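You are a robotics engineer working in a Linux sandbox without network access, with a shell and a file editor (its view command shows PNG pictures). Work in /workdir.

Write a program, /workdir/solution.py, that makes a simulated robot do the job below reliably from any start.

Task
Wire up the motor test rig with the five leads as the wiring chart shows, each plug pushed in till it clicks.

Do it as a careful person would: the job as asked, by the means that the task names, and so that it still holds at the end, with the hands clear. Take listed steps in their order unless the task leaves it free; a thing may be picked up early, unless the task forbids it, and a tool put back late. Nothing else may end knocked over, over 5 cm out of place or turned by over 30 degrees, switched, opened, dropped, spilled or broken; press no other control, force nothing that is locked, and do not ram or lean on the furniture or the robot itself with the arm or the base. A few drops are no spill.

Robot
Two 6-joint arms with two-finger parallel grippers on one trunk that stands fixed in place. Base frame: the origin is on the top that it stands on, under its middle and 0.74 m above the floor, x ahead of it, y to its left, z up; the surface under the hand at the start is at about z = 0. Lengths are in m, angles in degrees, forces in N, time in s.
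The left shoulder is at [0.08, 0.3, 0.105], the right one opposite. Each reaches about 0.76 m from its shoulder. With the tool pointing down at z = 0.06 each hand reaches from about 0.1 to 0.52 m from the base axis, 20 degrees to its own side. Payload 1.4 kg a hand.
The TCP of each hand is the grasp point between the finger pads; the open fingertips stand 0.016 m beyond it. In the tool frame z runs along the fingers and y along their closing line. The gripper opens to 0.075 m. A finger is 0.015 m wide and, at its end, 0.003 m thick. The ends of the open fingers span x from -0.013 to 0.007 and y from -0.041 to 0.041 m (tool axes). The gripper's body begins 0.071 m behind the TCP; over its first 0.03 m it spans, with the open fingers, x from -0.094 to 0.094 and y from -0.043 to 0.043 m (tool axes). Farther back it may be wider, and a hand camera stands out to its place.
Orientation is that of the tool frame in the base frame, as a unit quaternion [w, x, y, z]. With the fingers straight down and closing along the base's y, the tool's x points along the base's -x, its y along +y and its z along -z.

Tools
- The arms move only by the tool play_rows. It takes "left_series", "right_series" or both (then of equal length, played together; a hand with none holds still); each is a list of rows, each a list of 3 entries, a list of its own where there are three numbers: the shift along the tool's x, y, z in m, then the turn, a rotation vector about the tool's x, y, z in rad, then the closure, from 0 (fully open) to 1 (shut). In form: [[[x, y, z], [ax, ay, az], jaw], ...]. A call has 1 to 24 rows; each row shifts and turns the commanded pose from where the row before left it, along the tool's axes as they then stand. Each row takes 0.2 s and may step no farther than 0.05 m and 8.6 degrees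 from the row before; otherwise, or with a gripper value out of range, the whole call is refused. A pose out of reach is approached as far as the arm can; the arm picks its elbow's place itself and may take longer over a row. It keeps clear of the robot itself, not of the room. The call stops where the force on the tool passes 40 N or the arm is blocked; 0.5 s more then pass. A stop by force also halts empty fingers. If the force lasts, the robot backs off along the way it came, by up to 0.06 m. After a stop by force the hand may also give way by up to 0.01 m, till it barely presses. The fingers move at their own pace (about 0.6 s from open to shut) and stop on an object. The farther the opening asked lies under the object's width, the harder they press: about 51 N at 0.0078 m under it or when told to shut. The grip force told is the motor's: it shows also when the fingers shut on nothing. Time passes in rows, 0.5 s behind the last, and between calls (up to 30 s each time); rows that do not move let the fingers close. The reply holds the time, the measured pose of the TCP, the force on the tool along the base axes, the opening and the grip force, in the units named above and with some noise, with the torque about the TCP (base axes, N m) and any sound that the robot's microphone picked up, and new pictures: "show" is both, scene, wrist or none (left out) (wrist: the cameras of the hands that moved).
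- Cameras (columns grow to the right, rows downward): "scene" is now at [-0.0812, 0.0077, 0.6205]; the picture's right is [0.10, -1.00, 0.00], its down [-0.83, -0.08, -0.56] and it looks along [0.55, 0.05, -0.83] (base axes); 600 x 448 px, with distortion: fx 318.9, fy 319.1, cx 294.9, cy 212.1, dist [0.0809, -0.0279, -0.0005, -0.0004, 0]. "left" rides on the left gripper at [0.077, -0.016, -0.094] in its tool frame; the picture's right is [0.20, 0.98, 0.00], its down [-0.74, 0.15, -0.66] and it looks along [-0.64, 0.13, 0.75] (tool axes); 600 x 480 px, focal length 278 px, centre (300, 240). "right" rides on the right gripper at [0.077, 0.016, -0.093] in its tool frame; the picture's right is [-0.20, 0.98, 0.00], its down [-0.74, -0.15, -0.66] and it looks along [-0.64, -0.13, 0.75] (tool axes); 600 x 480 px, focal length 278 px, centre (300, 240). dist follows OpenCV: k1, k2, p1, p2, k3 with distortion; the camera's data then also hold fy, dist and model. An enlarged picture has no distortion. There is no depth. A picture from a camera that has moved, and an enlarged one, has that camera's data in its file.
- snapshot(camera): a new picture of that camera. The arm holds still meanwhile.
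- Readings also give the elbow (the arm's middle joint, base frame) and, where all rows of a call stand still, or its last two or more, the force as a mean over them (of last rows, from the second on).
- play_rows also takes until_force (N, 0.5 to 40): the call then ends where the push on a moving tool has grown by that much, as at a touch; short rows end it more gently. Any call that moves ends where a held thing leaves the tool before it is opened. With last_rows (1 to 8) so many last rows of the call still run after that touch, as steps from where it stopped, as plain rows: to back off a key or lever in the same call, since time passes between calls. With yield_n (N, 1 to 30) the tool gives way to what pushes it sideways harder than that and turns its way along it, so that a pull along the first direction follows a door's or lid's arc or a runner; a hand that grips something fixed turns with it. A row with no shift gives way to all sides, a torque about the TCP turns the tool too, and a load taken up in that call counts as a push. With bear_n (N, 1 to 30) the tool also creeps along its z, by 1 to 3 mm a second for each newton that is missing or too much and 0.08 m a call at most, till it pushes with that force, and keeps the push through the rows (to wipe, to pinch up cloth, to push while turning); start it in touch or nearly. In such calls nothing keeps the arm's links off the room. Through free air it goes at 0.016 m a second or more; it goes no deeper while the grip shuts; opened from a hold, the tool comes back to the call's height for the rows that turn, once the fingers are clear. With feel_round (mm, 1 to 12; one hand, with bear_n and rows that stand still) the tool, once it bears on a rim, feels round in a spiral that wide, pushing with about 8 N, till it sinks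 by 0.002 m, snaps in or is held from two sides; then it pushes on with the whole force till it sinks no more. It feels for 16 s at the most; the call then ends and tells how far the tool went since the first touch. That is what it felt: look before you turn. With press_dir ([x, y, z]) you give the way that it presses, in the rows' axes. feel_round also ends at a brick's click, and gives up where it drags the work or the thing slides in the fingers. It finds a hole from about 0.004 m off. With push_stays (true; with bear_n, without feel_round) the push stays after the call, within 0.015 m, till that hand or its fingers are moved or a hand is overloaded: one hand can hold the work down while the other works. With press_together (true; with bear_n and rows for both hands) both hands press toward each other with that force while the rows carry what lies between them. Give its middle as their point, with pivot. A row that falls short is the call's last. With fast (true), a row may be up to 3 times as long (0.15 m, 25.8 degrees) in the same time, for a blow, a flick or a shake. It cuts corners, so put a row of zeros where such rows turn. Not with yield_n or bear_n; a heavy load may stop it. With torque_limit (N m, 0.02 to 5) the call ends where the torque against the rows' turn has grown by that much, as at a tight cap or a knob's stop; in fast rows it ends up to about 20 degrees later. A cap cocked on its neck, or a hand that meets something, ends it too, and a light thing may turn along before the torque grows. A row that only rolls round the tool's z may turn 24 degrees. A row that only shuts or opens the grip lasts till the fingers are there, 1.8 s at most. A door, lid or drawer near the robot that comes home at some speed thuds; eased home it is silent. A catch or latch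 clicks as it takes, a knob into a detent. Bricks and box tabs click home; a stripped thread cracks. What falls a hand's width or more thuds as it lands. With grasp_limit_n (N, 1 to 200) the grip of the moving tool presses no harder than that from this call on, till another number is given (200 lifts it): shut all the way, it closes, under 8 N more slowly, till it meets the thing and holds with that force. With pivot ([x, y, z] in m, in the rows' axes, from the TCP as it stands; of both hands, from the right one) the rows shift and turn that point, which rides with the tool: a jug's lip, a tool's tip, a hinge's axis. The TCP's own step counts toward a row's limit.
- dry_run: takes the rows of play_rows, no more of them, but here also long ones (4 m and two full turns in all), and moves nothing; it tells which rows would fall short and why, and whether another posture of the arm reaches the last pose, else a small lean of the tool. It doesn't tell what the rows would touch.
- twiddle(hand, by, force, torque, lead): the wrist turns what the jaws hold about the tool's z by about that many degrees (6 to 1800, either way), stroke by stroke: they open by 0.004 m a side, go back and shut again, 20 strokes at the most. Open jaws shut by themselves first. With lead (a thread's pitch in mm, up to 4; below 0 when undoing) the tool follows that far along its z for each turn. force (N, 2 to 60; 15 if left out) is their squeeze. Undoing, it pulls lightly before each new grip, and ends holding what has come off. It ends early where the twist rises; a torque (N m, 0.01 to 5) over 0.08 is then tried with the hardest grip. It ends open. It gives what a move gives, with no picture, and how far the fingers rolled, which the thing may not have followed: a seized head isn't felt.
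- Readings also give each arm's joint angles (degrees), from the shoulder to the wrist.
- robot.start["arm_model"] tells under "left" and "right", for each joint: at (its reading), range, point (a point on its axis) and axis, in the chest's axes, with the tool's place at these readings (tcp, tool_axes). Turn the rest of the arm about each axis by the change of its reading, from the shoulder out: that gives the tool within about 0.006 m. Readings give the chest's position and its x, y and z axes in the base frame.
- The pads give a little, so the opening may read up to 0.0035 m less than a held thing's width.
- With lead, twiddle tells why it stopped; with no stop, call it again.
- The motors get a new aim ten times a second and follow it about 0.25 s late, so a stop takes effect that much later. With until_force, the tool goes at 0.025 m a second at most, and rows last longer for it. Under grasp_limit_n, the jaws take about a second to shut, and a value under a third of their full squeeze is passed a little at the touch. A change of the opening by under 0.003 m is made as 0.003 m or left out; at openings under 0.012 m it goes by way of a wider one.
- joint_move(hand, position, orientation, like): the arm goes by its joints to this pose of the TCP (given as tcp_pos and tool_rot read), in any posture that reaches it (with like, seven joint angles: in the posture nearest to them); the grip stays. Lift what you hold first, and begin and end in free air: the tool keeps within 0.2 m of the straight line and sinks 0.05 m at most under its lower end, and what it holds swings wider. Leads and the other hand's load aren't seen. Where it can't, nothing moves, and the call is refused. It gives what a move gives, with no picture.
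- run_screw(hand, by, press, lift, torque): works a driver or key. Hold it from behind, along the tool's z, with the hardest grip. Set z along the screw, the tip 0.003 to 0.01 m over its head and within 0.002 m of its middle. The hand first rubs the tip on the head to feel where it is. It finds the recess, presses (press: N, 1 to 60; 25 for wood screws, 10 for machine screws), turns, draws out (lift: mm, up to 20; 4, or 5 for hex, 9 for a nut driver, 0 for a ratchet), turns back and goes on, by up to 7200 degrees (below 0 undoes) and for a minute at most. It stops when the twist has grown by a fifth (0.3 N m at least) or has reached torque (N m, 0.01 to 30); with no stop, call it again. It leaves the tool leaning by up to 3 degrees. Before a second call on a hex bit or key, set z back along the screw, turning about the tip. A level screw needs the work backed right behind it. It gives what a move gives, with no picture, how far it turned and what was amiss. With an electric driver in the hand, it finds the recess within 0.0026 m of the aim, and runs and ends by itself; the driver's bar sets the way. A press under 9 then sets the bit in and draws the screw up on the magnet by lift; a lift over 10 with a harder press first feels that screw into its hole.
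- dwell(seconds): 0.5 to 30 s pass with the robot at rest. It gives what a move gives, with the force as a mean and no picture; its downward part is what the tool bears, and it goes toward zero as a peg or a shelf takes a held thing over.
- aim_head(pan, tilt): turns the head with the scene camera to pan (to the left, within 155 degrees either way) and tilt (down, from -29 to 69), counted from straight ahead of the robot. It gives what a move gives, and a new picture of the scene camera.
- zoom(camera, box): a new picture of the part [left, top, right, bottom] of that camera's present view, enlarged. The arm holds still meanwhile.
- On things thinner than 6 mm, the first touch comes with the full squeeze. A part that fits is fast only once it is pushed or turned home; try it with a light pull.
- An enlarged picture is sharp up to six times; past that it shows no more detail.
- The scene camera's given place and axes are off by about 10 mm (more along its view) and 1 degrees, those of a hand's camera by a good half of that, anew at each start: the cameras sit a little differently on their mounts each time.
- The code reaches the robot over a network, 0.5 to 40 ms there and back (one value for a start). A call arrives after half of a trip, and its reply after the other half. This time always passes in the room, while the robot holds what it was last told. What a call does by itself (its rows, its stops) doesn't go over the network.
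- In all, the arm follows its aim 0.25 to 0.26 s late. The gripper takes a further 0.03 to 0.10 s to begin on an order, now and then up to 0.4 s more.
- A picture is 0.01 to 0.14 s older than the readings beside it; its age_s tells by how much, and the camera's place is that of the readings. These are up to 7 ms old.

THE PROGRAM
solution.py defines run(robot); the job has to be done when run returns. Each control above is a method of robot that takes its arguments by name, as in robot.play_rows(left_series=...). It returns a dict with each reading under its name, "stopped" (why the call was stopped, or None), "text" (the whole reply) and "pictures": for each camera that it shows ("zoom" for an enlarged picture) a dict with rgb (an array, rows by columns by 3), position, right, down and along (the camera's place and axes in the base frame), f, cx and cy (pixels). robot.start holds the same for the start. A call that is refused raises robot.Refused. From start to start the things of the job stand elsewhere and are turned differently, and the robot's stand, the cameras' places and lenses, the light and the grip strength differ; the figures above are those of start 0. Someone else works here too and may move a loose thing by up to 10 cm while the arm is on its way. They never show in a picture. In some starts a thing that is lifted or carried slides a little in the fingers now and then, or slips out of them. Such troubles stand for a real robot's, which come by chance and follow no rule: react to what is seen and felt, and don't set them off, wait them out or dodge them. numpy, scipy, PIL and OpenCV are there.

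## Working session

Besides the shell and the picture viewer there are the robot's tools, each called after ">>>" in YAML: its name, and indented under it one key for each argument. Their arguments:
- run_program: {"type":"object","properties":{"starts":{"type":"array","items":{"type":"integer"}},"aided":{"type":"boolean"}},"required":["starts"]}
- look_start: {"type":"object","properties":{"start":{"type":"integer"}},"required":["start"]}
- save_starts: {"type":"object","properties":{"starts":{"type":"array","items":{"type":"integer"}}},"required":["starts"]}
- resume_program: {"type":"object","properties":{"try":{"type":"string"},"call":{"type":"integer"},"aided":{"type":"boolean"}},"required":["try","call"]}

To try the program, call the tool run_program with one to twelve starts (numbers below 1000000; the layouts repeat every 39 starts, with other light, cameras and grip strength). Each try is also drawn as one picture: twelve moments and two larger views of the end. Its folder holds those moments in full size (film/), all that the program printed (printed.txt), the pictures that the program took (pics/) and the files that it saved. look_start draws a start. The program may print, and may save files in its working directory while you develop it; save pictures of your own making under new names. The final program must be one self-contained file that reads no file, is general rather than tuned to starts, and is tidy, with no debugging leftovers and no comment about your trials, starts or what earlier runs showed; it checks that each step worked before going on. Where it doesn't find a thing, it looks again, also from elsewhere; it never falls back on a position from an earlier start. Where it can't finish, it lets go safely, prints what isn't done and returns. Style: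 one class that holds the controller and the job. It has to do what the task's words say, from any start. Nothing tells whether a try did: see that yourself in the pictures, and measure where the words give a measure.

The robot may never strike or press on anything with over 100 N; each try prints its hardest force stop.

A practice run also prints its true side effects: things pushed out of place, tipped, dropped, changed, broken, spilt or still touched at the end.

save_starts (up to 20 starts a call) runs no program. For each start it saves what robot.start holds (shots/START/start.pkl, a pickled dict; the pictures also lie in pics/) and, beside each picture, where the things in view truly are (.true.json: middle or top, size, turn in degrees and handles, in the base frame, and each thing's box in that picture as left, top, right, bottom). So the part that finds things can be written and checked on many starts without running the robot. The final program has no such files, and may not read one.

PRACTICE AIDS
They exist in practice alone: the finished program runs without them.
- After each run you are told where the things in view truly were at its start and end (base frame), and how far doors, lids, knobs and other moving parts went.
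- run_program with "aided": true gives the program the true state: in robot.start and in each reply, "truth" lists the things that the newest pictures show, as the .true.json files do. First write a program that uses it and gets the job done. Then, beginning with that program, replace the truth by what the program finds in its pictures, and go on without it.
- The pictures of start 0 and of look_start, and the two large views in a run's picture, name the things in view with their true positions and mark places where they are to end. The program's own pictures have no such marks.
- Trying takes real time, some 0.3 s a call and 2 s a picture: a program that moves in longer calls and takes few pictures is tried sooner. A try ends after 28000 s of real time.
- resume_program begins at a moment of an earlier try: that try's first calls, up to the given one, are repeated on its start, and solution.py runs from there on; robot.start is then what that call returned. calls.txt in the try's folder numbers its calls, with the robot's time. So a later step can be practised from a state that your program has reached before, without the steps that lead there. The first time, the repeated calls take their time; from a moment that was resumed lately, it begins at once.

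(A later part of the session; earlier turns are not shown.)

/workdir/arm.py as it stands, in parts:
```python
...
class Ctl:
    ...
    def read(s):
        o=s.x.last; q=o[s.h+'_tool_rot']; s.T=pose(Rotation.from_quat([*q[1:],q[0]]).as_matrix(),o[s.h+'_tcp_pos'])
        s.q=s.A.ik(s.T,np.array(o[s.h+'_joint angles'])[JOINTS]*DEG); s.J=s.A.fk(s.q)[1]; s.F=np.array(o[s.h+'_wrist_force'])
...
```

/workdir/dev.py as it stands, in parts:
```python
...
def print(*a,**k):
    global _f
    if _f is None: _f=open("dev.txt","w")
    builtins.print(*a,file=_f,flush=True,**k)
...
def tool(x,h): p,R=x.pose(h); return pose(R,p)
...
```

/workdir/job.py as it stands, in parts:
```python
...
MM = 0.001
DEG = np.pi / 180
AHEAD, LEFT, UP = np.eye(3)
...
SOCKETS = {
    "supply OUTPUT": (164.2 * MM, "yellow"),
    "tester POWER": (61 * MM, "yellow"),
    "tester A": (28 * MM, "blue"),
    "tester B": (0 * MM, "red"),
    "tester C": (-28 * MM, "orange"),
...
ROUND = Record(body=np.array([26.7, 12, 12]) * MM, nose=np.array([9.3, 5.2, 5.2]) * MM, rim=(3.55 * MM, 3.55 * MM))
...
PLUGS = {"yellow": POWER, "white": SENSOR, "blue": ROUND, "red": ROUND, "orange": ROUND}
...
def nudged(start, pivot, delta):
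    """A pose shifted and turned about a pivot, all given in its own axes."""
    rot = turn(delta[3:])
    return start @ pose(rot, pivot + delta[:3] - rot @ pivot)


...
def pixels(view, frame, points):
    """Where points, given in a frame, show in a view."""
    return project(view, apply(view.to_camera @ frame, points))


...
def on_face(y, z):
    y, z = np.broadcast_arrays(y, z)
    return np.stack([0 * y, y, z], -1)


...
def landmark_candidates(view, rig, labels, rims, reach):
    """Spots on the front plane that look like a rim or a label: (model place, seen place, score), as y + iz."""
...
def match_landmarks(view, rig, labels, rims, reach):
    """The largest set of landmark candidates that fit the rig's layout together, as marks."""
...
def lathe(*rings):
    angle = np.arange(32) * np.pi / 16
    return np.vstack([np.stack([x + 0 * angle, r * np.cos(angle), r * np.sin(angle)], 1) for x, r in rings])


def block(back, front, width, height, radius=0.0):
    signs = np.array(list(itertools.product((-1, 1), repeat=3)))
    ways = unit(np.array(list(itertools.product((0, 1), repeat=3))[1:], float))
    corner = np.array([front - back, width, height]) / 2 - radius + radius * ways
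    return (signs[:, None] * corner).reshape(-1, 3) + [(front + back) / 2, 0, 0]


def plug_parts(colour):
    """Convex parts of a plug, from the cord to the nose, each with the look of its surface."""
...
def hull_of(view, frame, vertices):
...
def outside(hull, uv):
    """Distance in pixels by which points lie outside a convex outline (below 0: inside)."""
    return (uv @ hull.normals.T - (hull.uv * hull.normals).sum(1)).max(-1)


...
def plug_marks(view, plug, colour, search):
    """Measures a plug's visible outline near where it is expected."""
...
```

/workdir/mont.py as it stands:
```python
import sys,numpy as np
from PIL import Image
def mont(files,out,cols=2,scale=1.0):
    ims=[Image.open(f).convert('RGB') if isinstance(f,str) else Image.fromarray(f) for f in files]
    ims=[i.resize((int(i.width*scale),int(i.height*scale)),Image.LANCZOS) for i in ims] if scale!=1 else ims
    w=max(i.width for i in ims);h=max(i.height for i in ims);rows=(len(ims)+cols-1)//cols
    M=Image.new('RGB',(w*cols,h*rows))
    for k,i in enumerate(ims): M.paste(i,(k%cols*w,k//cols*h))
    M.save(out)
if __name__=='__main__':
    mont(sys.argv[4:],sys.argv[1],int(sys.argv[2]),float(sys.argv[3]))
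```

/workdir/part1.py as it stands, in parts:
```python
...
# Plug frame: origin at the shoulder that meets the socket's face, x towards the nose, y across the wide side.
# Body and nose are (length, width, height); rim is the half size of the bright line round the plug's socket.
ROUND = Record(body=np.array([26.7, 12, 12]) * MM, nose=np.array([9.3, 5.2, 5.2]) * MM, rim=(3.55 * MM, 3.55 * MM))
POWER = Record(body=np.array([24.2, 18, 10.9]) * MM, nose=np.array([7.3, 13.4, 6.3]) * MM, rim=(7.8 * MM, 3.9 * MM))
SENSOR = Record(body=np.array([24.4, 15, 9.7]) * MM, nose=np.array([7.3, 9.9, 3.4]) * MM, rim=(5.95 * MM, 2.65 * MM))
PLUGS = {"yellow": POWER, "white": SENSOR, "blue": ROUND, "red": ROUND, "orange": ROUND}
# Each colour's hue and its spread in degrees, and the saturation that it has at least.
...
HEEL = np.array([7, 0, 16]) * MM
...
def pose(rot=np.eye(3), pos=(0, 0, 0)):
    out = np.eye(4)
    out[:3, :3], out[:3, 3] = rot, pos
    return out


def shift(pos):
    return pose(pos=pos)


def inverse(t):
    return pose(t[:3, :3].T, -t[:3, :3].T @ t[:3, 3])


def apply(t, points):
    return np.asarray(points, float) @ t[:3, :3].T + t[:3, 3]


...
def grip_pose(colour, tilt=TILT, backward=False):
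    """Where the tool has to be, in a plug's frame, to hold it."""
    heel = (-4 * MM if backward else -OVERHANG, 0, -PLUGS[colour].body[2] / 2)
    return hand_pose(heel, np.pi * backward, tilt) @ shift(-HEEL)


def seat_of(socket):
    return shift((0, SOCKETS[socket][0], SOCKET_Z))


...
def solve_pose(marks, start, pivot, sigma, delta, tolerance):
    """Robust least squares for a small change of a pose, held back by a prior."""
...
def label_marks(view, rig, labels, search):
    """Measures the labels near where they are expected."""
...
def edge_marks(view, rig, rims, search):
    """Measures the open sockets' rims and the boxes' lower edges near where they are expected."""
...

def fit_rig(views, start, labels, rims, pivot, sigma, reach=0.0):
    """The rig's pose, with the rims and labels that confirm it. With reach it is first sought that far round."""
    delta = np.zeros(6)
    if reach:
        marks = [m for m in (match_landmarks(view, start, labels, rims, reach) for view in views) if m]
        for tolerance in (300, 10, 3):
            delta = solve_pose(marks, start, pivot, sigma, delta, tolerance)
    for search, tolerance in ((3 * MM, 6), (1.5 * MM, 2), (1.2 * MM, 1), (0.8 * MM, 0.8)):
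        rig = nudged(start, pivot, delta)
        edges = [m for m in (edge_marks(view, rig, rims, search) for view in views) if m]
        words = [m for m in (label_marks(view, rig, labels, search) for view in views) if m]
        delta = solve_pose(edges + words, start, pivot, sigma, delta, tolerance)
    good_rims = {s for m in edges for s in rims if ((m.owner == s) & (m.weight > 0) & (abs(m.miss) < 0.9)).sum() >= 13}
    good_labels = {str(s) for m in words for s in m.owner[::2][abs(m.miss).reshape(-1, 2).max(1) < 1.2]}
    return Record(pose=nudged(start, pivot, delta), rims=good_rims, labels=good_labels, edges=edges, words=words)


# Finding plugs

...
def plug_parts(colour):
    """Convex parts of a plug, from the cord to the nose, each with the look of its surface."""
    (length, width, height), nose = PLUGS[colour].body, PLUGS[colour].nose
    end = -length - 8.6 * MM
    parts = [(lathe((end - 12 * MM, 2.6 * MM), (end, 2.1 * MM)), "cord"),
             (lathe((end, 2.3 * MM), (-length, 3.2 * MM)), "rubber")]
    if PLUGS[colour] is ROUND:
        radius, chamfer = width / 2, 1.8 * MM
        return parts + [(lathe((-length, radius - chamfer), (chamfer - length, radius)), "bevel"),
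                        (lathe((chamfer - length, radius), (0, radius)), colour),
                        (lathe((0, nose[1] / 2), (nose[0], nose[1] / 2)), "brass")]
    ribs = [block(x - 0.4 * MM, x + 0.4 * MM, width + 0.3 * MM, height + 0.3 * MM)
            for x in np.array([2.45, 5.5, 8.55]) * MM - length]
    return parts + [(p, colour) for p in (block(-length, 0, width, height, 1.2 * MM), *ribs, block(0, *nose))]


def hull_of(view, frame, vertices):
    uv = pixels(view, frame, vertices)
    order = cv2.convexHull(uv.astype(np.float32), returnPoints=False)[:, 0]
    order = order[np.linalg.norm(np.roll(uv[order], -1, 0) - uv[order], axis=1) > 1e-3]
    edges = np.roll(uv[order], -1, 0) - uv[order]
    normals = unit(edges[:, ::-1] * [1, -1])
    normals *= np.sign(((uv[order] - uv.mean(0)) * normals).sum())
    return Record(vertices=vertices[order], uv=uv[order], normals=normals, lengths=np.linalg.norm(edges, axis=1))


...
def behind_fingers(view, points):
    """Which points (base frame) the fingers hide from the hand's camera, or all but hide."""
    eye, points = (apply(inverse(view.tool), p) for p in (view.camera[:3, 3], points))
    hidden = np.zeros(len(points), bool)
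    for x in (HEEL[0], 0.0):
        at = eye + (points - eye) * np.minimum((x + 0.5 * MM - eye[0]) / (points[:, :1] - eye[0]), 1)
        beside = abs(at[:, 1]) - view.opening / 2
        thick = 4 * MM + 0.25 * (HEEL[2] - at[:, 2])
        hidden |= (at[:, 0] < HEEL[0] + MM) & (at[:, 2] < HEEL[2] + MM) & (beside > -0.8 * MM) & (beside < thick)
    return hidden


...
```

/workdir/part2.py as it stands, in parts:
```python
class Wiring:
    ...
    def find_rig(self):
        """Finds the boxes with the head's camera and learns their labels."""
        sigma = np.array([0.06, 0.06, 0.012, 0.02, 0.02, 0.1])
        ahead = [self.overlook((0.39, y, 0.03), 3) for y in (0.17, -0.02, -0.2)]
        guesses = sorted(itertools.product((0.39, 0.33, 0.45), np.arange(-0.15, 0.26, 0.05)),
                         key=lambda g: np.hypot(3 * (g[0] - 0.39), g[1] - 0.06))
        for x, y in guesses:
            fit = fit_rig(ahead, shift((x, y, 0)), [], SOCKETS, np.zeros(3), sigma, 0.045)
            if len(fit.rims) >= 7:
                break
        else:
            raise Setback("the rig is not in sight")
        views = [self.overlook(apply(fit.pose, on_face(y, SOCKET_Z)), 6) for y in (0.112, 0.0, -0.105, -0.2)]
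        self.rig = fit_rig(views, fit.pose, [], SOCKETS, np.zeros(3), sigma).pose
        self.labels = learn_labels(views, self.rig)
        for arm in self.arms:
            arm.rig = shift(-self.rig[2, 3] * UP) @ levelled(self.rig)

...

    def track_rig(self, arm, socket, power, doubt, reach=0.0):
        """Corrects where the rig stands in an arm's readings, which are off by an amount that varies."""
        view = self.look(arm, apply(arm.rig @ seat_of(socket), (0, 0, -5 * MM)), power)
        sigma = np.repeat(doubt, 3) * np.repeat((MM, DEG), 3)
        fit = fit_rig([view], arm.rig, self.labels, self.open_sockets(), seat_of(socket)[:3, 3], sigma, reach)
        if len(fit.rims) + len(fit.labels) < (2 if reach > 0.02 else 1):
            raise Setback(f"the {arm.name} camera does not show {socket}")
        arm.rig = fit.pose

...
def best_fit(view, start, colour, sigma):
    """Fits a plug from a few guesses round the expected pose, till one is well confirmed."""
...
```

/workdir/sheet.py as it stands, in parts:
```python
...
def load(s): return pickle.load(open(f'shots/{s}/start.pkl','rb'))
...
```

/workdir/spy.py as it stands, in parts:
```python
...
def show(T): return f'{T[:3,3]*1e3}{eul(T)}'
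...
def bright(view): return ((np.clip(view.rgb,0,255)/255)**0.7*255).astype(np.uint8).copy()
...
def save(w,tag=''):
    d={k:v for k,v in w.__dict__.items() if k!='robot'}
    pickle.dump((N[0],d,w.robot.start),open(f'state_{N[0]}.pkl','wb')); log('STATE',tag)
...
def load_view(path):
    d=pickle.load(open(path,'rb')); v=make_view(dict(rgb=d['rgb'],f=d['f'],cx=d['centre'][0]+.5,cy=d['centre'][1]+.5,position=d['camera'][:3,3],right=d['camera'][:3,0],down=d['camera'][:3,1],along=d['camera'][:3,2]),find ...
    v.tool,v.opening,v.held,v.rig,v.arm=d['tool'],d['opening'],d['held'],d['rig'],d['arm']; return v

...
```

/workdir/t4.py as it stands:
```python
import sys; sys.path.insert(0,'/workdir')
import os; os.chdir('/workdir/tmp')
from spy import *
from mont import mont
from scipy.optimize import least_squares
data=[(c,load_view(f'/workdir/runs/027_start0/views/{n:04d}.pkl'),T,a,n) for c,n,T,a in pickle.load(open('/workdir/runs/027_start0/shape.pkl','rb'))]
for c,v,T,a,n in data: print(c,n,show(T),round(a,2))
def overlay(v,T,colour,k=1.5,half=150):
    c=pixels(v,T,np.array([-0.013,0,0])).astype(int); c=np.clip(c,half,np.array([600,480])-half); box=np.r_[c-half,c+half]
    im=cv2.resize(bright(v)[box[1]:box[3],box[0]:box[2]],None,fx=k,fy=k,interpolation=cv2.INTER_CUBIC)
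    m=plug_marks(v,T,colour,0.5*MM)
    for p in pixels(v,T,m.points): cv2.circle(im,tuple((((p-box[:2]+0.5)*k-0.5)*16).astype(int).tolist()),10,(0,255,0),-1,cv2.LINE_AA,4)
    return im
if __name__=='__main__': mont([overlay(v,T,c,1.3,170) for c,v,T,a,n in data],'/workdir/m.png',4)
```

View /workdir/m.png

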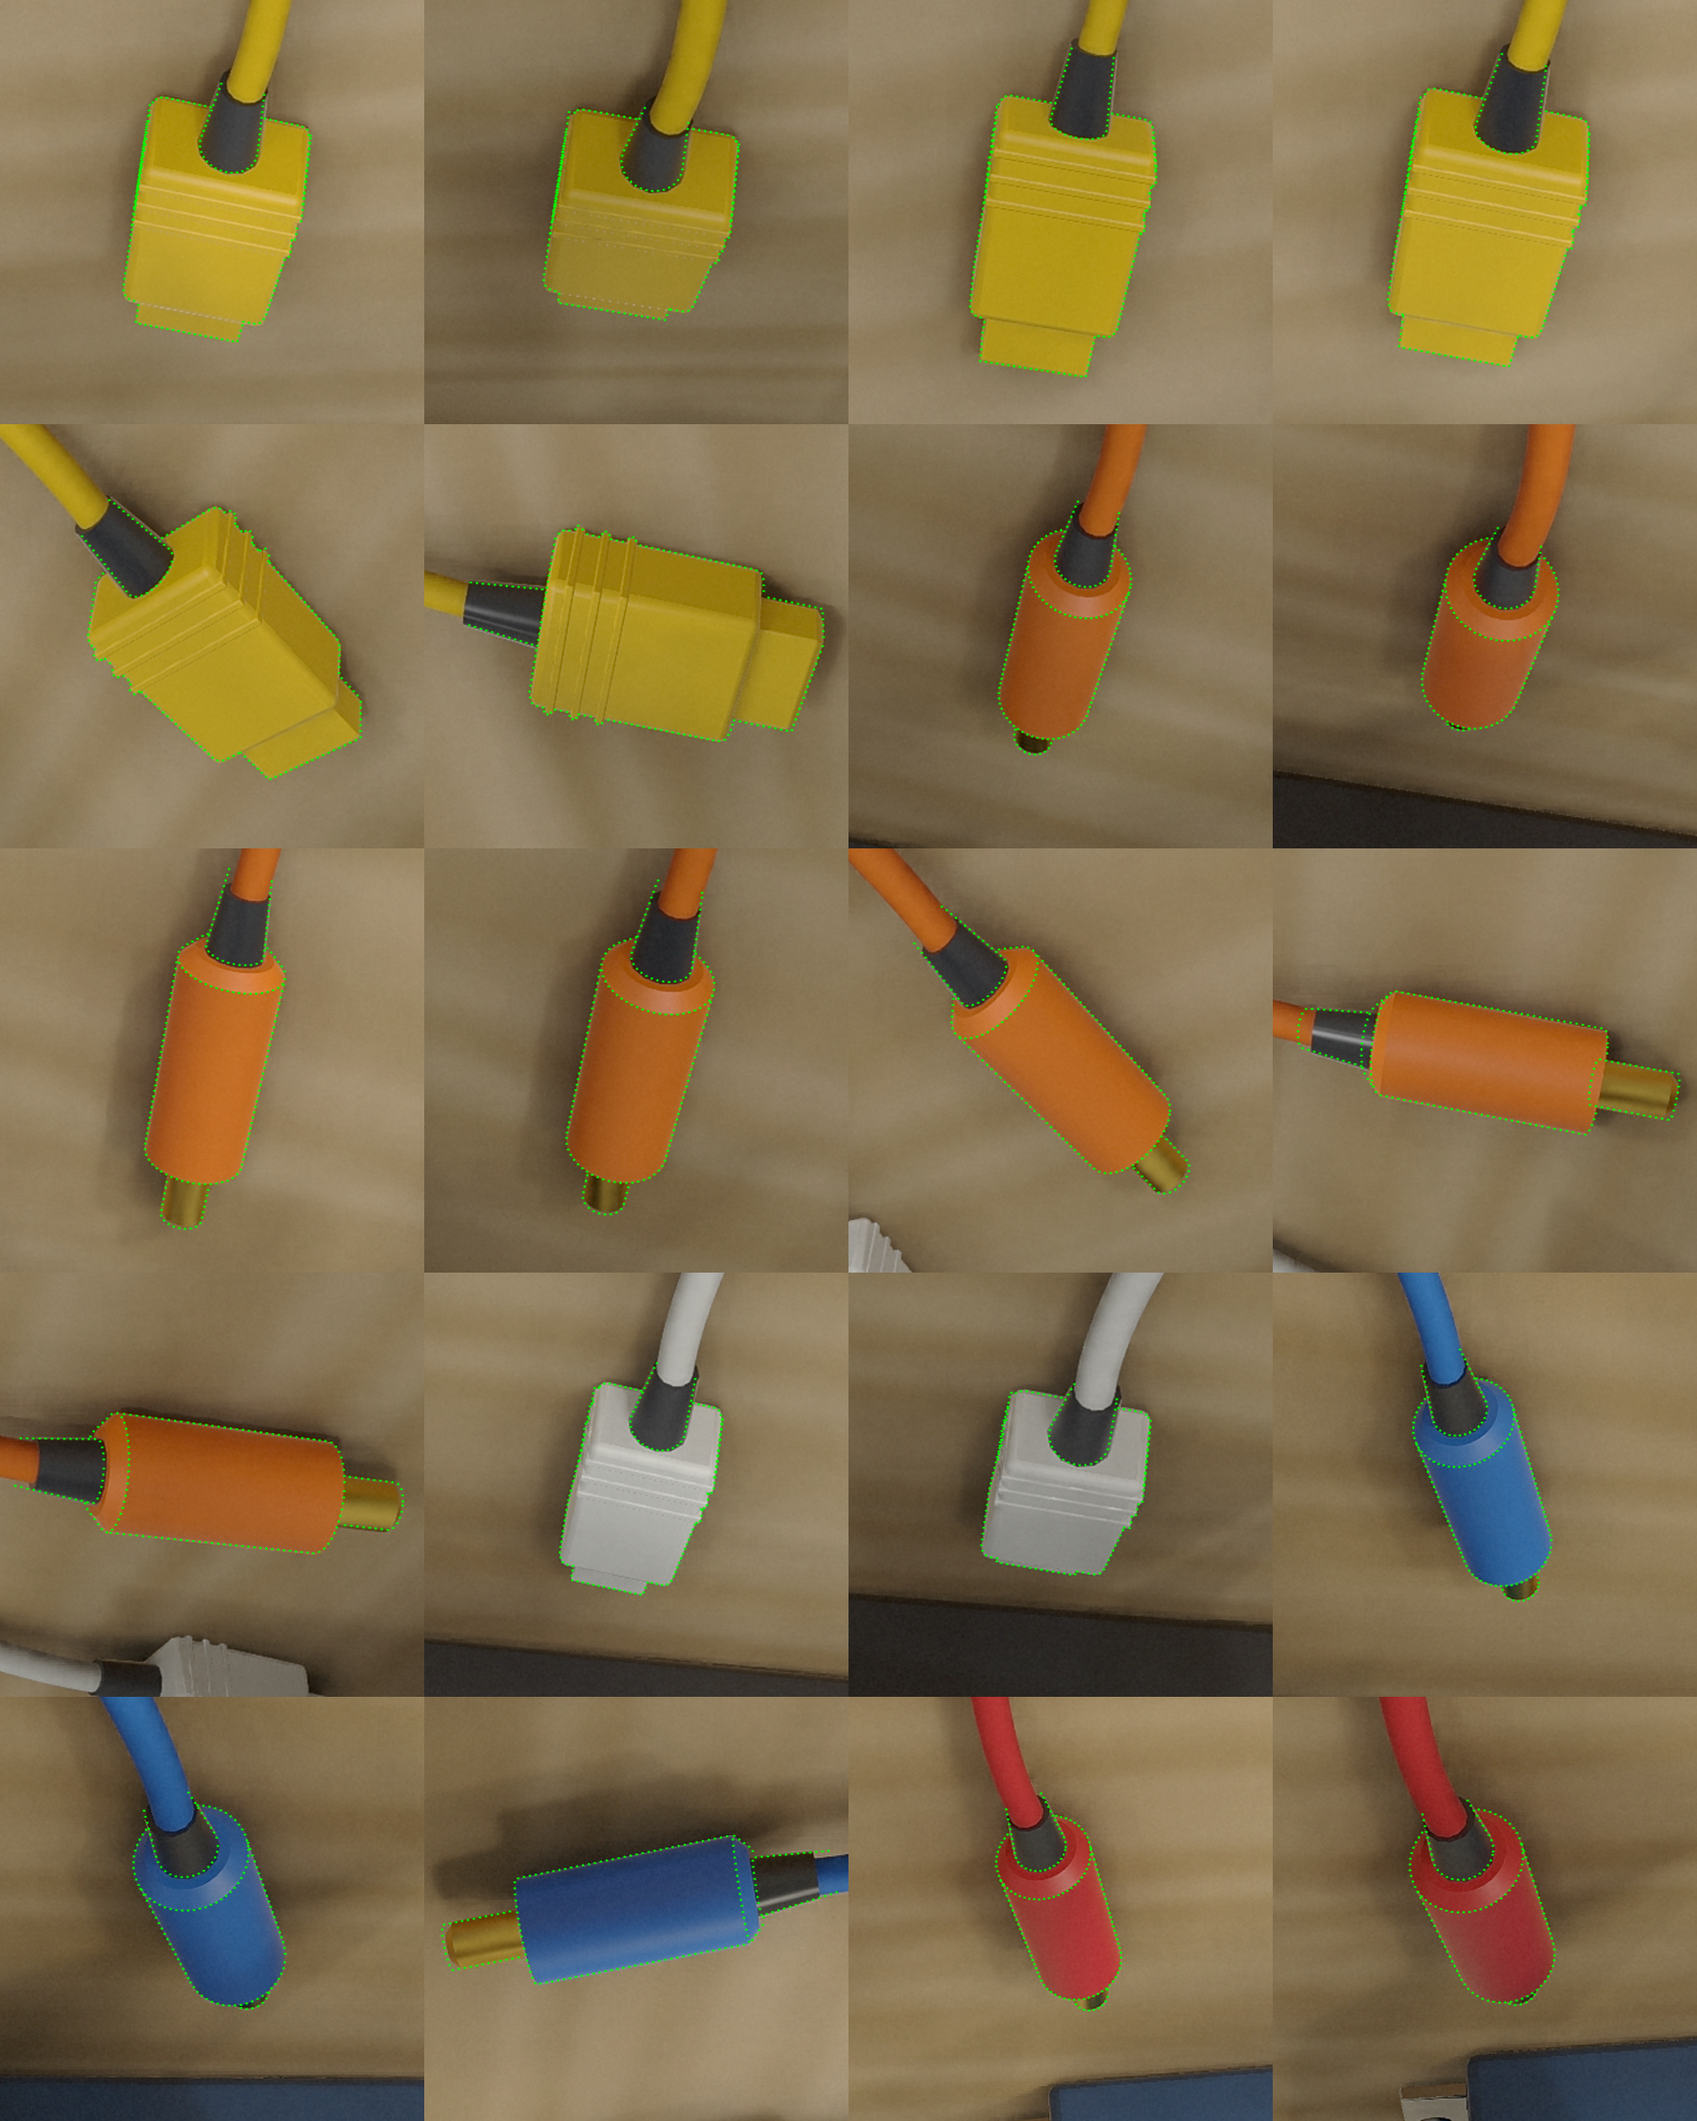

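```bash
cd /workdir && cat > t5.py <<'E'
from t4 import *
import job
def parts_of(colour,p):
    p={k:v*MM for k,v in p.items()}; L=p['L']; end=-L-p['bl']
    parts=[(lathe((end-12*MM,2.6*MM),(end,2.1*MM)),'cord'),(lathe((end,p['r1']),(-L,p['r0'])),'rubber')]
    if PLUGS[colour] is ROUND:
        R=6*MM
        return parts+[(lathe((-L,R-p['cr']),(p['ca']-L,R)),'bevel'),(lathe((p['ca']-L,R),(0,R)),colour),(lathe((0,p['nr']),(p['nl']-p['nc'],p['nr']),(p['nl'],p['nr']-p['nc'])),'brass')]
    W=PLUGS[colour].body[1]
    ribs=[block(x-p['rw'],x+p['rw'],W+p['rp'],p['H']+p['rp']) for x in p['x0']+np.arange(3)*p['dx']-L]
    return parts+[(q,colour) for q in (block(-L,0,W,p['H'],p['rad']),*ribs,block(0,p['nl'],p['nw'],p['nh']))]
def fit(colours,p0,extra=[],fixed={}):
    D=[[c,v,T] for c,v,T,a,n in data if c in colours and n!=82]+extra; keys=list(p0); p=dict(p0)
    for it in range(3):
        job.plug_parts=lambda c:parts_of(c,{**p,**fixed})
        obs=[]
        for c,v,T in D:
            m=plug_marks(v,T,c,0.6*MM); H=[hull_of(v,T,q) for q,_ in job.plug_parts(c)]
            uv=pixels(v,T,m.points); k=np.argmin([abs(outside(h,uv)) for h in H],0); g=m.weight>0
            obs.append((m.found[g],k[g]))
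        def res(x):
            q={**dict(zip(keys,x)),**fixed}; out=[(x[:len(keys)]-np.array([p0[k] for k in keys]))*0.3]
            for i,((c,v,T),(f,k)) in enumerate(zip(D,obs)):
                d=x[len(keys)+6*i:][:6]; Tn=nudged(T,-0.014*AHEAD,d*[MM,MM,MM,DEG,DEG,DEG]); out.append(d*0.02)
                for j,(vert,_) in enumerate(parts_of(c,q)):
                    if (k==j).any(): out.append(outside(hull_of(v,Tn,vert),f[k==j]))
            return np.concatenate(out)
        r=least_squares(res,np.r_[[p[k] for k in keys],np.zeros(6*len(D))],loss='cauchy',f_scale=0.6,diff_step=None,x_scale=1,max_nfev=12)
        p=dict(zip(keys,r.x))
        for i,d in enumerate(D): d[2]=nudged(d[2],-0.014*AHEAD,r.x[len(keys)+6*i:][:6]*[MM,MM,MM,DEG,DEG,DEG])
    print(colours,{k:round(float(v),2) for k,v in p.items()},'mad',np.median(abs(r.fun)))
    for d in D: print('   ',show(d[2]))
    return p
if __name__=='__main__':
  which=sys.argv[1]
  if which=='y':
    fit(['yellow'],dict(L=24.2,H=10.9,rad=1.2,rp=.3,rw=.4,x0=2.45,dx=3.05,bl=8.3,r0=3.5,r1=2.5,nl=7.3,nw=13.4,nh=6.3))
  if which=='r':
    fit(['orange','blue','red'],dict(L=26.7,ca=1.8,cr=1.8,bl=7,r0=3.2,r1=2.4,nl=9.3,nr=2.6,nc=.6))
E
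(time python3 t5.py y | tail -7) 2>&1 & (time python3 t5.py r | tail -12) 2>&1; wait
```

```text
['yellow'] {'L': 24.03, 'H': 11.04, 'rad': 1.15, 'rp': 0.26, 'rw': 0.46, 'x0': 2.45, 'dx': 3.01, 'bl': 9.19, 'r0': 3.38, 'r1': 2.34, 'nl': 7.21, 'nw': 13.45, 'nh': 5.99} mad 0.20630124443135855
    [291.8 224.7   3.7][ -1.5   1.4 -26.9]
    [291.7 225.3   3.5][ -1.3   1.3 -26.7]
    [291.9 225.1   5.5][ -2.4   1.8 -26.1]
    [292.2 225.6   4.7][ -1.9   1.9 -26.3]
    [295.1 225.9   4.5][ -1.8   1.5 -26.7]
    [296.6 225.3   5.9][  1.3   1.5 -26.7]

real	0m10.262s
user	0m10.328s
sys	0m0.158s
['orange', 'blue', 'red'] {'L': 25.78, 'ca': 1.45, 'cr': 1.51, 'bl': 7.11, 'r0': 3.22, 'r1': 2.39, 'nl': 9.42, 'nr': 2.7, 'nc': 1.0} mad 0.18546153494344253
    [330.6  92.5   2.9][0.5 2.  1.5]
    [331.9  94.    2.5][3.3 2.1 1.7]
    [331.7  93.1   8.7][-0.8  2.5  2.3]
    [331.1  92.5   6.3][0.6 2.  1.7]
    [332.9  93.9   5.3][3.6 2.  1.4]
    [335.7  95.2   4. ][3.  1.7 1. ]
    [ 338.9 -120.2    5.2][ 0.3  0.1 16. ]
    [ 338.9 -120.4    5.2][-0.7  0.1 16. ]
    [ 336.2 -127.3    7.1][-1.9  1.  16.6]
    [ 345.6 -188.2    4.6][-0.   0.2  4.1]
    [ 345.5 -187.6    4.5][0.5 0.2 4.1]

real	0m13.848s
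user	0m14.180s
sys	0m0.173s
```

```bash
cd /workdir && cat > t6.py <<'E'
from t5 import *
extra=[]
G=inverse(grip_pose('white'))
import re
for l in open('/workdir/runs/025_start0/dev.txt'):
    m=re.match(r'\s*(\d+)\s+plug white (\S+) \[(.*?)\]\[(.*?)\] in grip',l)
    if m:
        v=load_view(f'/workdir/runs/025_start0/views/{int(m[1]):04d}.pkl')
        if v.opening>0.02 and float(m[2])>0.84 and len(extra)<10:
            T=pose(Rotation.from_euler('xyz',[float(a) for a in m[4].split()],degrees=True).as_matrix(),np.array([float(a) for a in m[3].split()])*MM)
            extra.append(['white',v,T]); print(m[1],v.arm,end='; ')
fit(['white'],dict(H=9.7,r0=3.4,r1=2.35,nw=9.9,nh=3.4,rad=1.15),extra,dict(L=24.03,rp=.26,rw=.46,x0=2.45,dx=3.01,bl=9.19,nl=7.21))
E
python3 t6.py | tail -14
```

```text
red 135 [ 346.3 -187.6    4.2][0.  0.7 3.9] 0.9
35 left; 37 left; 94 left; 153 right; 155 right; 212 right; 214 right; 271 right; 273 right; 325 right; ['white'] {'H': 10.0, 'r0': 3.43, 'r1': 2.43, 'nw': 9.79, 'nh': 3.76, 'rad': 1.05} mad 0.20473146342979476
    [353.1  39.2   2.2][ -1.2   2.4 -12.5]
    [354.8  40.7   2.3][ -1.2   2.3 -12.4]
    [354.4  40.6   2.5][ -1.3   2.3 -12.4]
    [354.7  40.    2.2][ -1.2   1.7 -12.5]
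    [345.1  -8.2   2.9][-0.8  2.9  9. ]
    [351.8   1.5   7.7][ 1.8  0.4 -9.4]
    [350.4   2.9   7.9][ 1.7 -0.1 -9. ]
    [343.1 -89.1   5.9][  0.9   6.  -11.8]
    [342.3 -87.7   6.2][  0.9   5.3 -11.4]
    [341.7 -87.4   5.7][ 0.9  4.2 -6.7]
    [340.8 -86.3   5.8][ 1.   3.6 -6.4]
    [335.1 -81.6   6.2][ 0.8  5.2 -6.3]
```

```bash
cd /workdir && python3 - <<'E'
s=open('part1.py').read()
s=s.replace('''# Body and nose are (length, width, height); rim is the half size of the bright line round the plug's socket.
ROUND = Record(body=np.array([26.7, 12, 12]) * MM, nose=np.array([9.3, 5.2, 5.2]) * MM, rim=(3.55 * MM, 3.55 * MM))
POWER = Record(body=np.array([24.2, 18, 10.9]) * MM, nose=np.array([7.3, 13.4, 6.3]) * MM, rim=(7.8 * MM, 3.9 * MM))
SENSOR = Record(body=np.array([24.4, 15, 9.7]) * MM, nose=np.array([7.3, 9.9, 3.4]) * MM, rim=(5.95 * MM, 2.65 * MM))
''','''# Body and nose are (length, width, height); rim is the half size of the bright line round the plug's socket.
ROUND = Record(body=np.array([25.8, 12, 12]) * MM, nose=np.array([9.4, 5.4, 5.4]) * MM, rim=(3.55 * MM, 3.55 * MM))
POWER = Record(body=np.array([24, 18, 11]) * MM, nose=np.array([7.2, 13.5, 6]) * MM, rim=(7.8 * MM, 3.9 * MM))
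SENSOR = Record(body=np.array([24, 15, 10]) * MM, nose=np.array([7.2, 9.8, 3.8]) * MM, rim=(5.95 * MM, 2.65 * MM))
''')
old=s[s.index('    end = -length - 8.6 * MM\n'):s.index('def hull_of')]
new='''    end, root = (-length - 7.1 * MM, 3.22 * MM) if PLUGS[colour] is ROUND else (-length - 9.2 * MM, 3.41 * MM)
    parts = [(lathe((end - 12 * MM, 2.6 * MM), (end, 2.1 * MM)), "cord"),
             (lathe((end, 2.4 * MM), (-length, root)), "rubber")]
    if PLUGS[colour] is ROUND:
        radius, pin, chamfer = width / 2, nose[1] / 2, 1.5 * MM
        return parts + [(lathe((-length, radius - chamfer), (chamfer - length, radius)), "bevel"),
                        (lathe((chamfer - length, radius), (0, radius)), colour),
                        (lathe((0, pin), (nose[0] - MM, pin), (nose[0], pin - MM)), "brass")]
    ribs = [block(x - 0.45 * MM, x + 0.45 * MM, width + 0.26 * MM, height + 0.26 * MM)
            for x in np.array([2.45, 5.45, 8.45]) * MM - length]
    return parts + [(p, colour) for p in (block(-length, 0, width, height, 1.1 * MM), *ribs, block(0, *nose))]


'''
s=s.replace(old,new)
s=s.replace('''    hidden = np.zeros(len(points), bool)
    for x in (HEEL[0], 0.0):''','''    hidden = ((abs(points[:, 1]) > view.opening / 2 - 0.2 * MM) & (points[:, 0] < HEEL[0] + MM)
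              & (points[:, 2] < HEEL[2] + MM) & (points[:, 0] - points[:, 2] > -22 * MM))
    for x in (HEEL[0], 0.0):''')
open('part1.py','w').write(s)
E
cat part1.py part2.py > job.py
cat > t7.py <<'E'
import sys; sys.path.insert(0,'/workdir')
import os; os.chdir('/workdir/tmp')
from spy import *
import re
from mont import mont
run=sys.argv[1]; ims=[]; last=None
for f in sorted(glob.glob(f'/workdir/runs/{run}/views/*.pkl'))[:int(sys.argv[2])]:
    d=pickle.load(open(f,'rb'))
    if not 1100<d['f']<1300: continue
    v=load_view(f); colour=v.held.colour if v.held else sys.argv[3]; G=inverse(grip_pose(colour))
    if v.held is None:
        r=best_fit(v,v.tool@G@shift((0,0,-0.002)),colour,(4,4,4,3,3,4))
        if r.agree<0.7: continue
    else:
        r=best_fit(v,v.tool@G,colour,(3,0.5,3,0.7,5,0.7))
    print(f[-8:-4],v.arm,'held ' if v.held else 'lying',show(inverse(G)@inverse(v.tool)@r.pose),round(r.agree,2))
E
python3 t7.py 025_start0 110 white
```

```text
0037 left lying [ 1.5  1.1 -3.4][-0.1 -0.4 -0.4] 0.96
0040 left held  [ 0.5 -1.  -3.1][-0.4 -0.5 -2.1] 0.98
0045 left held  [ 0.3 -1.  -3. ][-0.3 -0.5 -2. ] 0.98
0054 left held  [-0.5 -1.3 -2. ][-0.5 -2.1 -2.5] 0.86
0063 left held  [ 0.  -0.9 -3. ][-0.5 -0.4 -1.7] 0.98
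0072 left held  [-0.6 -1.4 -1.1][ 1.1 -4.  -2.7] 0.82
0096 left lying [ 1.1  0.1 -0.7][ 0.2 -0.6 -0.3] 0.9
0099 left held  [ 0.9 -0.6 -0.4][ 0.2 -1.1 -1.3] 0.96
0104 left held  [-0.1 -0.7 -0.1][-0.  -1.  -1.4] 0.99
0113 left held  [-0.  -0.6 -0.1][ 0.1 -1.  -1.2] 0.95
0122 left held  [-0.2 -0.6 -0. ][-0.3 -1.1 -1.1] 0.95
0131 left held  [-0.2 -0.6 -0.1][-0.2 -1.  -1. ] 0.96
0155 right lying [-0.4 -1.4 -3.4][ 0.4 -0.8  0.9] 0.97
0158 right held  [-0.7  0.5 -3. ][ 0.9 -1.   0.3] 0.99
0163 right held  [-0.8  0.4 -3. ][ 0.8 -1.   0.1] 0.99
0172 right held  [-1.1  1.1 -1. ][-1.4 -5.1  1.5] 0.8
0181 right held  [-1.6  1.2 -0.9][-1.3 -5.1  1.6] 0.8
0190 right held  [-1.2  0.5 -2.7][ 0.9 -1.2  0.1] 0.97
0214 right lying [ 0.7  1.2 -1.7][ 0.8 -1.   0.8] 0.98
0217 right held  [-0.4  0.8 -1.4][ 0.6 -0.9  1.3] 0.99
0222 right held  [-0.5  0.8 -1.4][ 0.6 -0.8  1.2] 0.97
0231 right held  [-0.9  1.5  0.2][-0.8 -4.2  2.5] 0.81
0240 right held  [-0.6  0.7 -1.3][ 0.6 -0.9  0.9] 0.99
0249 right held  [-0.6  0.7 -1.3][ 0.6 -0.8  0.8] 0.97
0273 right lying [ 0.4  1.  -1.2][ 0.9 -1.2  0.5] 0.99
0276 right held  [-0.8  0.8 -1.1][ 0.7 -1.   1.2] 0.99
0281 right held  [-0.8  0.8 -1.1][ 0.8 -1.   1.1] 0.97
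0290 right held  [-0.8  0.7 -1.1][ 0.7 -1.   0.9] 0.97
0299 right held  [-1.2  0.8 -0.8][ 0.9 -1.2  1. ] 0.97
0308 right held  [-1.9  1.1 -0. ][ 0.7 -2.4  1.5] 0.91
```

```bash
cd /workdir && grep -n "def match_landmarks" part1.py; sed -n '/^def match_landmarks/,/^def label_marks/p' part1.py; grep -A0 " rig " runs/025_start0/dev.txt | awk '{print $1, $(NF-2), $(NF)}' | head -60 | column -c 200
```

```text
364:def match_landmarks(view, rig, labels, rims, reach):
def match_landmarks(view, rig, labels, rims, reach):
    """The largest set of landmark candidates that fit the rig's layout together, as marks."""
    found = landmark_candidates(view, rig, labels, rims, reach)
    if len(found) < 2:
        return None
    model, seen, score = (np.array(column) for column in zip(*found))
    best, chosen = 0.0, None
    for i, j in itertools.combinations(range(len(found)), 2):
        span = model[j] - model[i]
        if not 0 < abs(span) < 0.16:
            continue
        gain = (seen[j] - seen[i]) / span
        if not 0.8 < abs(gain) < 1.25 or abs(np.angle(gain)) > 10 * DEG:
            continue
        far = np.minimum(abs(model - model[i]), abs(model - model[j]))
        off = abs(seen[i] + gain * (model - model[i]) - seen) / (2 * MM + 0.06 * far)
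        hit = off < 1
        total = ((score - 0.3) * (1 - 0.3 * off ** 2))[hit].sum() - 0.15 * (abs(seen[i] - model[i]) / reach) ** 2
        if total > best:
            best, chosen = total, hit
    if chosen is None:
        return None
    points, spots = (on_face(c[chosen].real, c[chosen].imag) for c in (model, seen))
    return point_marks(view, points, pixels(view, rig, spots), np.ones(len(points)), np.zeros(len(points)))


def label_marks(view, rig, labels, search):bash: column: command not found
awk: cmd. line:1: (FILENAME=- FNR=2) fatal: attempt to access field -1
```

```bash
cd /workdir && cat > t8.py <<'E'
import sys; sys.path.insert(0,'/workdir')
import os; os.chdir('/workdir/tmp')
from spy import *
import job
from mont import mont
N0,d,start=pickle.load(open('/workdir/runs/025_start0/state_39.pkl','rb'))
v=load_view('/workdir/runs/025_start0/views/0042.pkl'); labels=d['labels']
print(show(v.rig))
c=landmark_candidates(v,v.rig,labels,list(SOCKETS),0.04)
m=match_landmarks(v,v.rig,labels,list(SOCKETS),0.04)
im=cv2.resize(bright(v),None,fx=2,fy=2)
for a,b,s in c: cv2.circle(im,tuple((pixels(v,v.rig,on_face(b.real,b.imag))*2).astype(int).tolist()),6,(255,255,0),1)
for p,q in zip(pixels(v,v.rig,m.points),m.found): cv2.line(im,tuple((p*2).astype(int).tolist()),tuple((q*2).astype(int).tolist()),(0,255,0),2)
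print(m.points[::2]*1e3)
Image.fromarray(im).save('/workdir/m.png')
E
python3 t8.py
```

```text
[385.7  68.1  -4.8][-1.2  0.5 -1.4]
[[   0.    61.    51.1]
 [   0.    28.    51.1]
 [   0.     0.    51.1]
 [  -0.   -61.    51.1]
 [  -0.  -152.9   51.1]
 [  -0.  -186.8   51.1]
 [  -0.  -214.7   51.1]
 [  -0.  -242.7   51.1]
 [   0.     0.    35.8]
 [  -0.   -28.    35.8]
 [  -0.  -186.8   35.8]
 [  -0.  -214.7   35.8]
 [  -0.  -214.7   35.8]
 [  -0.  -242.7   35.8]
 [   0.    28.    35.8]
 [   0.    61.    35.8]
 [  -0.  -152.9   35.8]]
```

View /workdir/m.png

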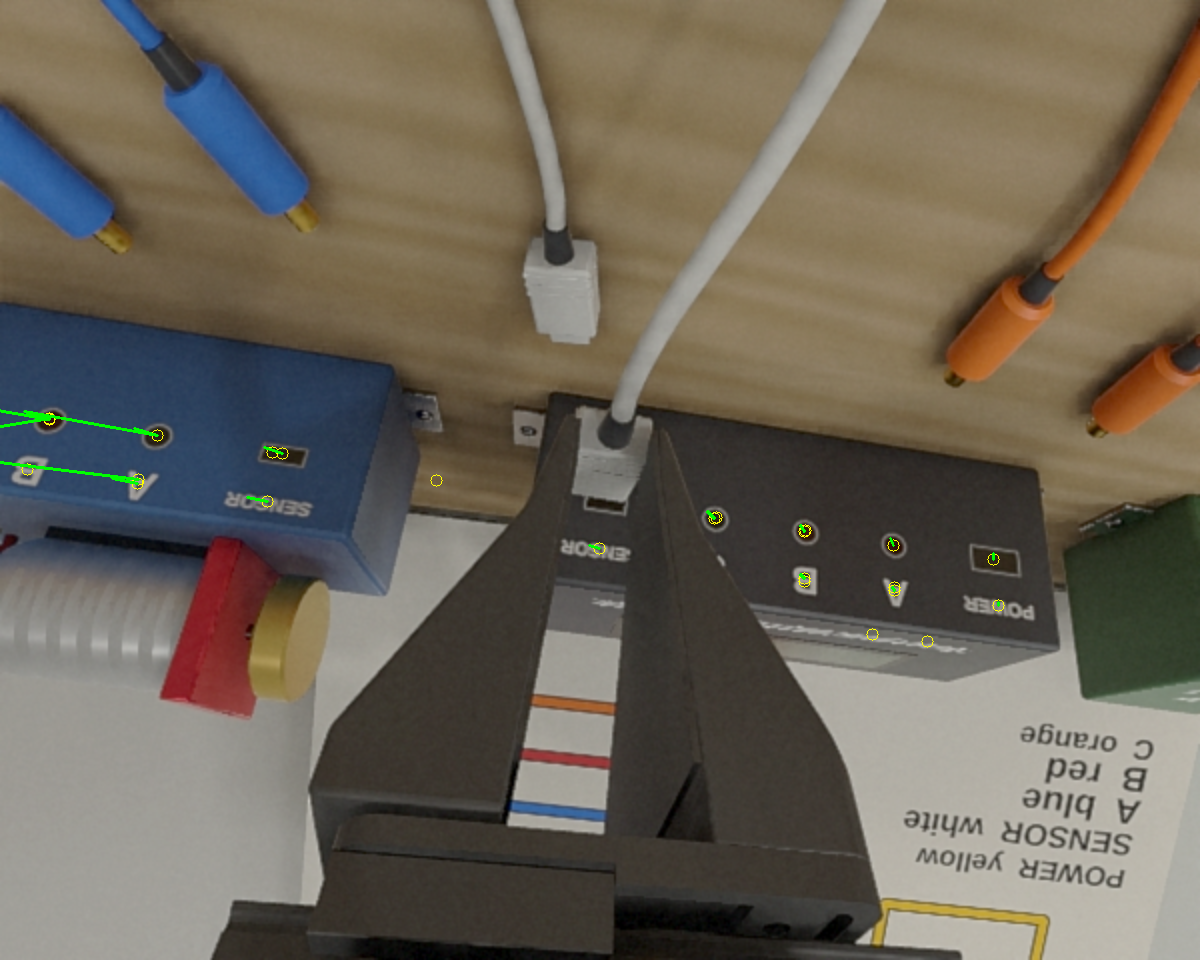

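```bash
cd /workdir && python3 - <<'E'
s=open('part1.py').read()
s=s.replace("/ (2 * MM + 0.06 * far)","/ np.minimum(2 * MM + 0.06 * far, 7 * MM)")
old=s[s.index('def fit_rig('):s.index('# Finding plugs')]
new='''def refine_rig(views, start, labels, rims, pivot, sigma, delta):
    """The rig's pose from the edges and labels near a guess, with the rims and labels that confirm it."""
    for search, tolerance in ((3 * MM, 6), (1.5 * MM, 2), (1.2 * MM, 1), (0.8 * MM, 0.8)):
        rig = nudged(start, pivot, delta)
        edges = [m for m in (edge_marks(view, rig, rims, search) for view in views) if m]
        words = [m for m in (label_marks(view, rig, labels, search) for view in views) if m]
        delta = solve_pose(edges + words, start, pivot, sigma, delta, tolerance)
    good_rims = {s for m in edges for s in rims if ((m.owner == s) & (m.weight > 0) & (abs(m.miss) < 0.9)).sum() >= 12}
    good_labels = {str(s) for m in words for s in m.owner[::2][abs(m.miss).reshape(-1, 2).max(1) < 1.5]}
    support = sum((m.weight * (abs(m.miss) < 1)).sum() for m in edges + words)
    return Record(pose=nudged(start, pivot, delta), rims=good_rims, labels=good_labels, support=support,
                  edges=edges, words=words)


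def fit_rig(views, start, labels, rims, pivot, sigma, reach):
    """The better of two fits: from the expected pose, and from the landmarks found within reach of it."""
    delta = np.zeros(6)
    marks = [m for m in (match_landmarks(view, start, labels, rims, reach) for view in views) if m]
    for tolerance in (300, 10, 3):
        delta = solve_pose(marks, start, pivot, sigma, delta, tolerance)
    return max((refine_rig(views, start, labels, rims, pivot, sigma, guess) for guess in (delta, np.zeros(6))),
               key=lambda fit: fit.support)


'''
s=s.replace(old,new)
open('part1.py','w').write(s)
s=open('part2.py').read()
s=s.replace("self.rig = fit_rig(views, fit.pose, [], SOCKETS, np.zeros(3), sigma).pose","self.rig = refine_rig(views, fit.pose, [], SOCKETS, np.zeros(3), sigma, np.zeros(6)).pose")
s=s.replace("def track_rig(self, arm, socket, power, doubt, reach=0.0):","def track_rig(self, arm, socket, power, doubt, reach):")
open('part2.py','w').write(s)
E
cat part1.py part2.py > job.py
cat > t8.py <<'E'
import sys; sys.path.insert(0,'/workdir')
import os; os.chdir('/workdir/tmp')
from spy import *
import job
from mont import mont
N0,d,start=pickle.load(open('/workdir/runs/025_start0/state_39.pkl','rb')); labels=d['labels']
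rng=np.random.default_rng(0); fs=sorted(glob.glob('/workdir/runs/025_start0/views/*.pkl'))
for lo,hi,doubt,reach,amp,cnt in ((350,370,(15,3),0.04,(9,2),12),(550,560,(4,0.7),0.012,(3,0.6),25)):
  n=0
  for f in fs:
    dd=pickle.load(open(f,'rb'))
    if not lo<dd['f']<hi or dd['rig'] is None: continue
    n+=1
    if n>cnt: break
    v=load_view(f); c=apply(inverse(v.rig)@v.tool,(0,0,0)); S=min(SOCKETS,key=lambda s:abs(SOCKETS[s][0]-c[1])); piv=seat_of(S)[:3,3]
    sig=np.repeat(doubt,3)*np.repeat((MM,DEG),3); t=time.time()
    r=job.fit_rig.__wrapped__([v],v.rig,labels,list(SOCKETS),piv,np.repeat((15*MM,3*DEG),3),0.04); t=time.time()-t
    es=[]
    for k in range(5):
        p=nudged(r.pose,piv,rng.normal(size=6)*np.repeat(amp,3)*np.repeat((MM,DEG),3))
        q=job.fit_rig.__wrapped__([v],p,labels,list(SOCKETS),piv,sig,reach)
        es.append(np.linalg.norm(apply(q.pose,piv)-apply(r.pose,piv))*1e3)
    print(f[-8:-4],S,show(r.pose),len(r.rims),len(r.labels),int(r.support),np.array(es),'%.2f'%t)
E
python3 t8.py
```

```text
0022 tester A [385.7  68.1  -4.8][-1.2  0.5 -1.4] 7 7 825 [0. 0. 0. 0. 0.] 0.36
0025 tester SENSOR [400.   62.7   4.4][ 0.9 -1.6 -5.4] 7 6 774 [0. 0. 0. 0. 0.] 0.35
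0042 tester SENSOR [390.4  71.2  -5.6][-1.1  0.8 -1.4] 8 6 845 [0. 0. 0. 0. 0.] 0.36
0101 tester SENSOR [390.4  71.1  -5.5][-1.1  0.6 -1.3] 5 6 654 [0. 0. 0. 0. 0.] 0.34
0160 motor SENSOR [408.5  63.3   3.9][ 1.3 -1.5 -5.5] 5 6 586 [0. 0. 0. 0. 0.] 0.31
0219 motor SENSOR [408.4  64.1   3.9][ 1.3 -1.6 -5.5] 6 5 642 [0. 0. 0. 0. 0.] 0.34
0278 motor SENSOR [407.9  64.4   3.2][ 1.3 -1.3 -5.5] 6 5 633 [0. 0. 0. 0. 0.] 0.34
0332 motor SENSOR [408.1  64.9   4. ][ 1.4 -1.5 -5.4] 6 5 627 [0. 0. 0. 0. 0.] 0.34
0368 motor SENSOR [408.2  64.5   4.1][ 1.4 -1.5 -5.4] 6 5 612 [0. 0. 0. 0. 0.] 0.32
0427 motor SENSOR [408.4  64.6   4.2][ 1.4 -1.6 -5.4] 6 5 631 [0. 0. 0. 0. 0.] 0.31
0486 motor SENSOR [408.1  64.4   4.2][ 1.4 -1.4 -5.5] 6 5 634 [0. 0. 0. 0. 0.] 0.34
0545 motor SENSOR [408.2  64.5   3.9][ 1.4 -1.3 -5.4] 6 5 627 [0. 0. 0. 0. 0.] 0.29
0044 tester SENSOR [391.3  73.4  -3.9][-0.6  1.3 -0.3] 2 3 303 [0.4 0.1 0.  0.2 0.1] 0.29
0047 tester SENSOR [391.6  73.1  -3.3][-0.7  1.2 -0.3] 2 3 252 [0.  0.1 0.  0.4 0. ] 0.25
0050 tester SENSOR [393.5  73.3  -3.4][-0.6  0.9  0.1] 2 2 243 [0.1 0.1 0.1 0.6 0.2] 0.28
0053 tester SENSOR [390.3  72.5  -4. ][-0.8  1.7 -0.8] 4 2 300 [0.2 0.3 0.1 0.1 0.5] 0.28
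0056 tester SENSOR [390.7  72.3  -3.7][-0.9  1.7 -0.9] 4 2 303 [0.2 0.1 0.1 0.2 0. ] 0.27
0059 tester SENSOR [393.   72.7  -3.4][-1.   1.4 -0.4] 3 0 258 [0.1 0.8 0.  0.3 0.2] 0.28
0062 tester SENSOR [390.6  72.3  -4.1][-0.7  1.6 -0.7] 4 2 335 [0.3 0.2 0.3 0.2 0.4] 0.25
0065 tester SENSOR [390.3  72.5  -4. ][-1.   1.6 -1. ] 4 0 309 [0.1 0.1 0.  0.1 0.1] 0.26
0068 tester SENSOR [392.8  72.7  -3.6][-0.9  1.3 -0.4] 4 1 302 [0.3 1.  0.3 0.2 0.4] 0.26
0071 tester SENSOR [390.3  72.4  -4.3][-1.   1.7 -1. ] 4 2 311 [0.1 0.  0.2 0.1 0. ] 0.28
0074 tester SENSOR [390.6  72.5  -3.8][-0.9  1.7 -1. ] 4 1 302 [0.1 0.  0.1 0.  0.1] 0.27
0077 tester SENSOR [393.6  72.9  -3.6][-0.7  0.9 -0.1] 2 3 216 [0.2 0.2 0.3 0.1 0.3] 0.26
0103 tester SENSOR [390.7  71.9  -4.4][-1.   1.5 -1. ] 4 1 300 [0.1 0.3 0.2 0.3 0.2] 0.27
0106 tester SENSOR [390.9  72.4  -4. ][-0.9  1.5 -0.8] 4 0 295 [0.1 0.2 0.1 0.1 0.3] 0.28
0109 tester SENSOR [393.5  73.1  -3.5][-0.7  0.8 -0.2] 2 2 230 [0.1 0.1 0.9 0.2 0.2] 0.28
0112 tester SENSOR [391.1  72.7  -4.1][-0.8  1.4 -0.8] 4 2 320 [0.3 0.4 0.1 0.2 0.1] 0.27
0115 tester SENSOR [390.9  72.9  -3.8][-0.9  1.5 -0.9] 4 1 290 [0.1 0.  0.1 0.1 0. ] 0.25
0118 tester SENSOR [392.9  72.7  -3.2][-1.   1.4 -0.4] 4 0 270 [0.3 0.  0.  0.2 0.2] 0.28
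0121 tester SENSOR [390.5  72.6  -4.1][-0.8  1.6 -0.8] 4 2 316 [0.2 0.1 0.  0.1 0.1] 0.27
0124 tester SENSOR [390.6  72.5  -3.9][-1.   1.5 -0.9] 4 0 286 [0.  0.1 0.1 0.2 0. ] 0.25
0127 tester SENSOR [393.   72.8  -3.6][-1.   1.2 -0.4] 3 2 264 [0.2 0.2 0.2 0.3 0.2] 0.27
0130 tester SENSOR [391.   72.6  -4.4][-0.7  1.2 -0.6] 3 3 317 [0.3 0.2 0.  0.2 0.1] 0.26
0133 tester SENSOR [390.9  72.6  -3.8][-0.9  1.5 -0.9] 4 0 294 [0.2 0.1 0.  0.  0.1] 0.27
0136 tester SENSOR [393.   73.   -3.4][-1.   1.3 -0.5] 3 0 262 [0.2 0.2 0.2 0.  0.4] 0.29
0162 motor SENSOR [410.8  65.3   1.2][ 0.6 -1.4 -6.1] 2 2 198 [0.1 0.4 0.5 0.  0.5] 0.27
```

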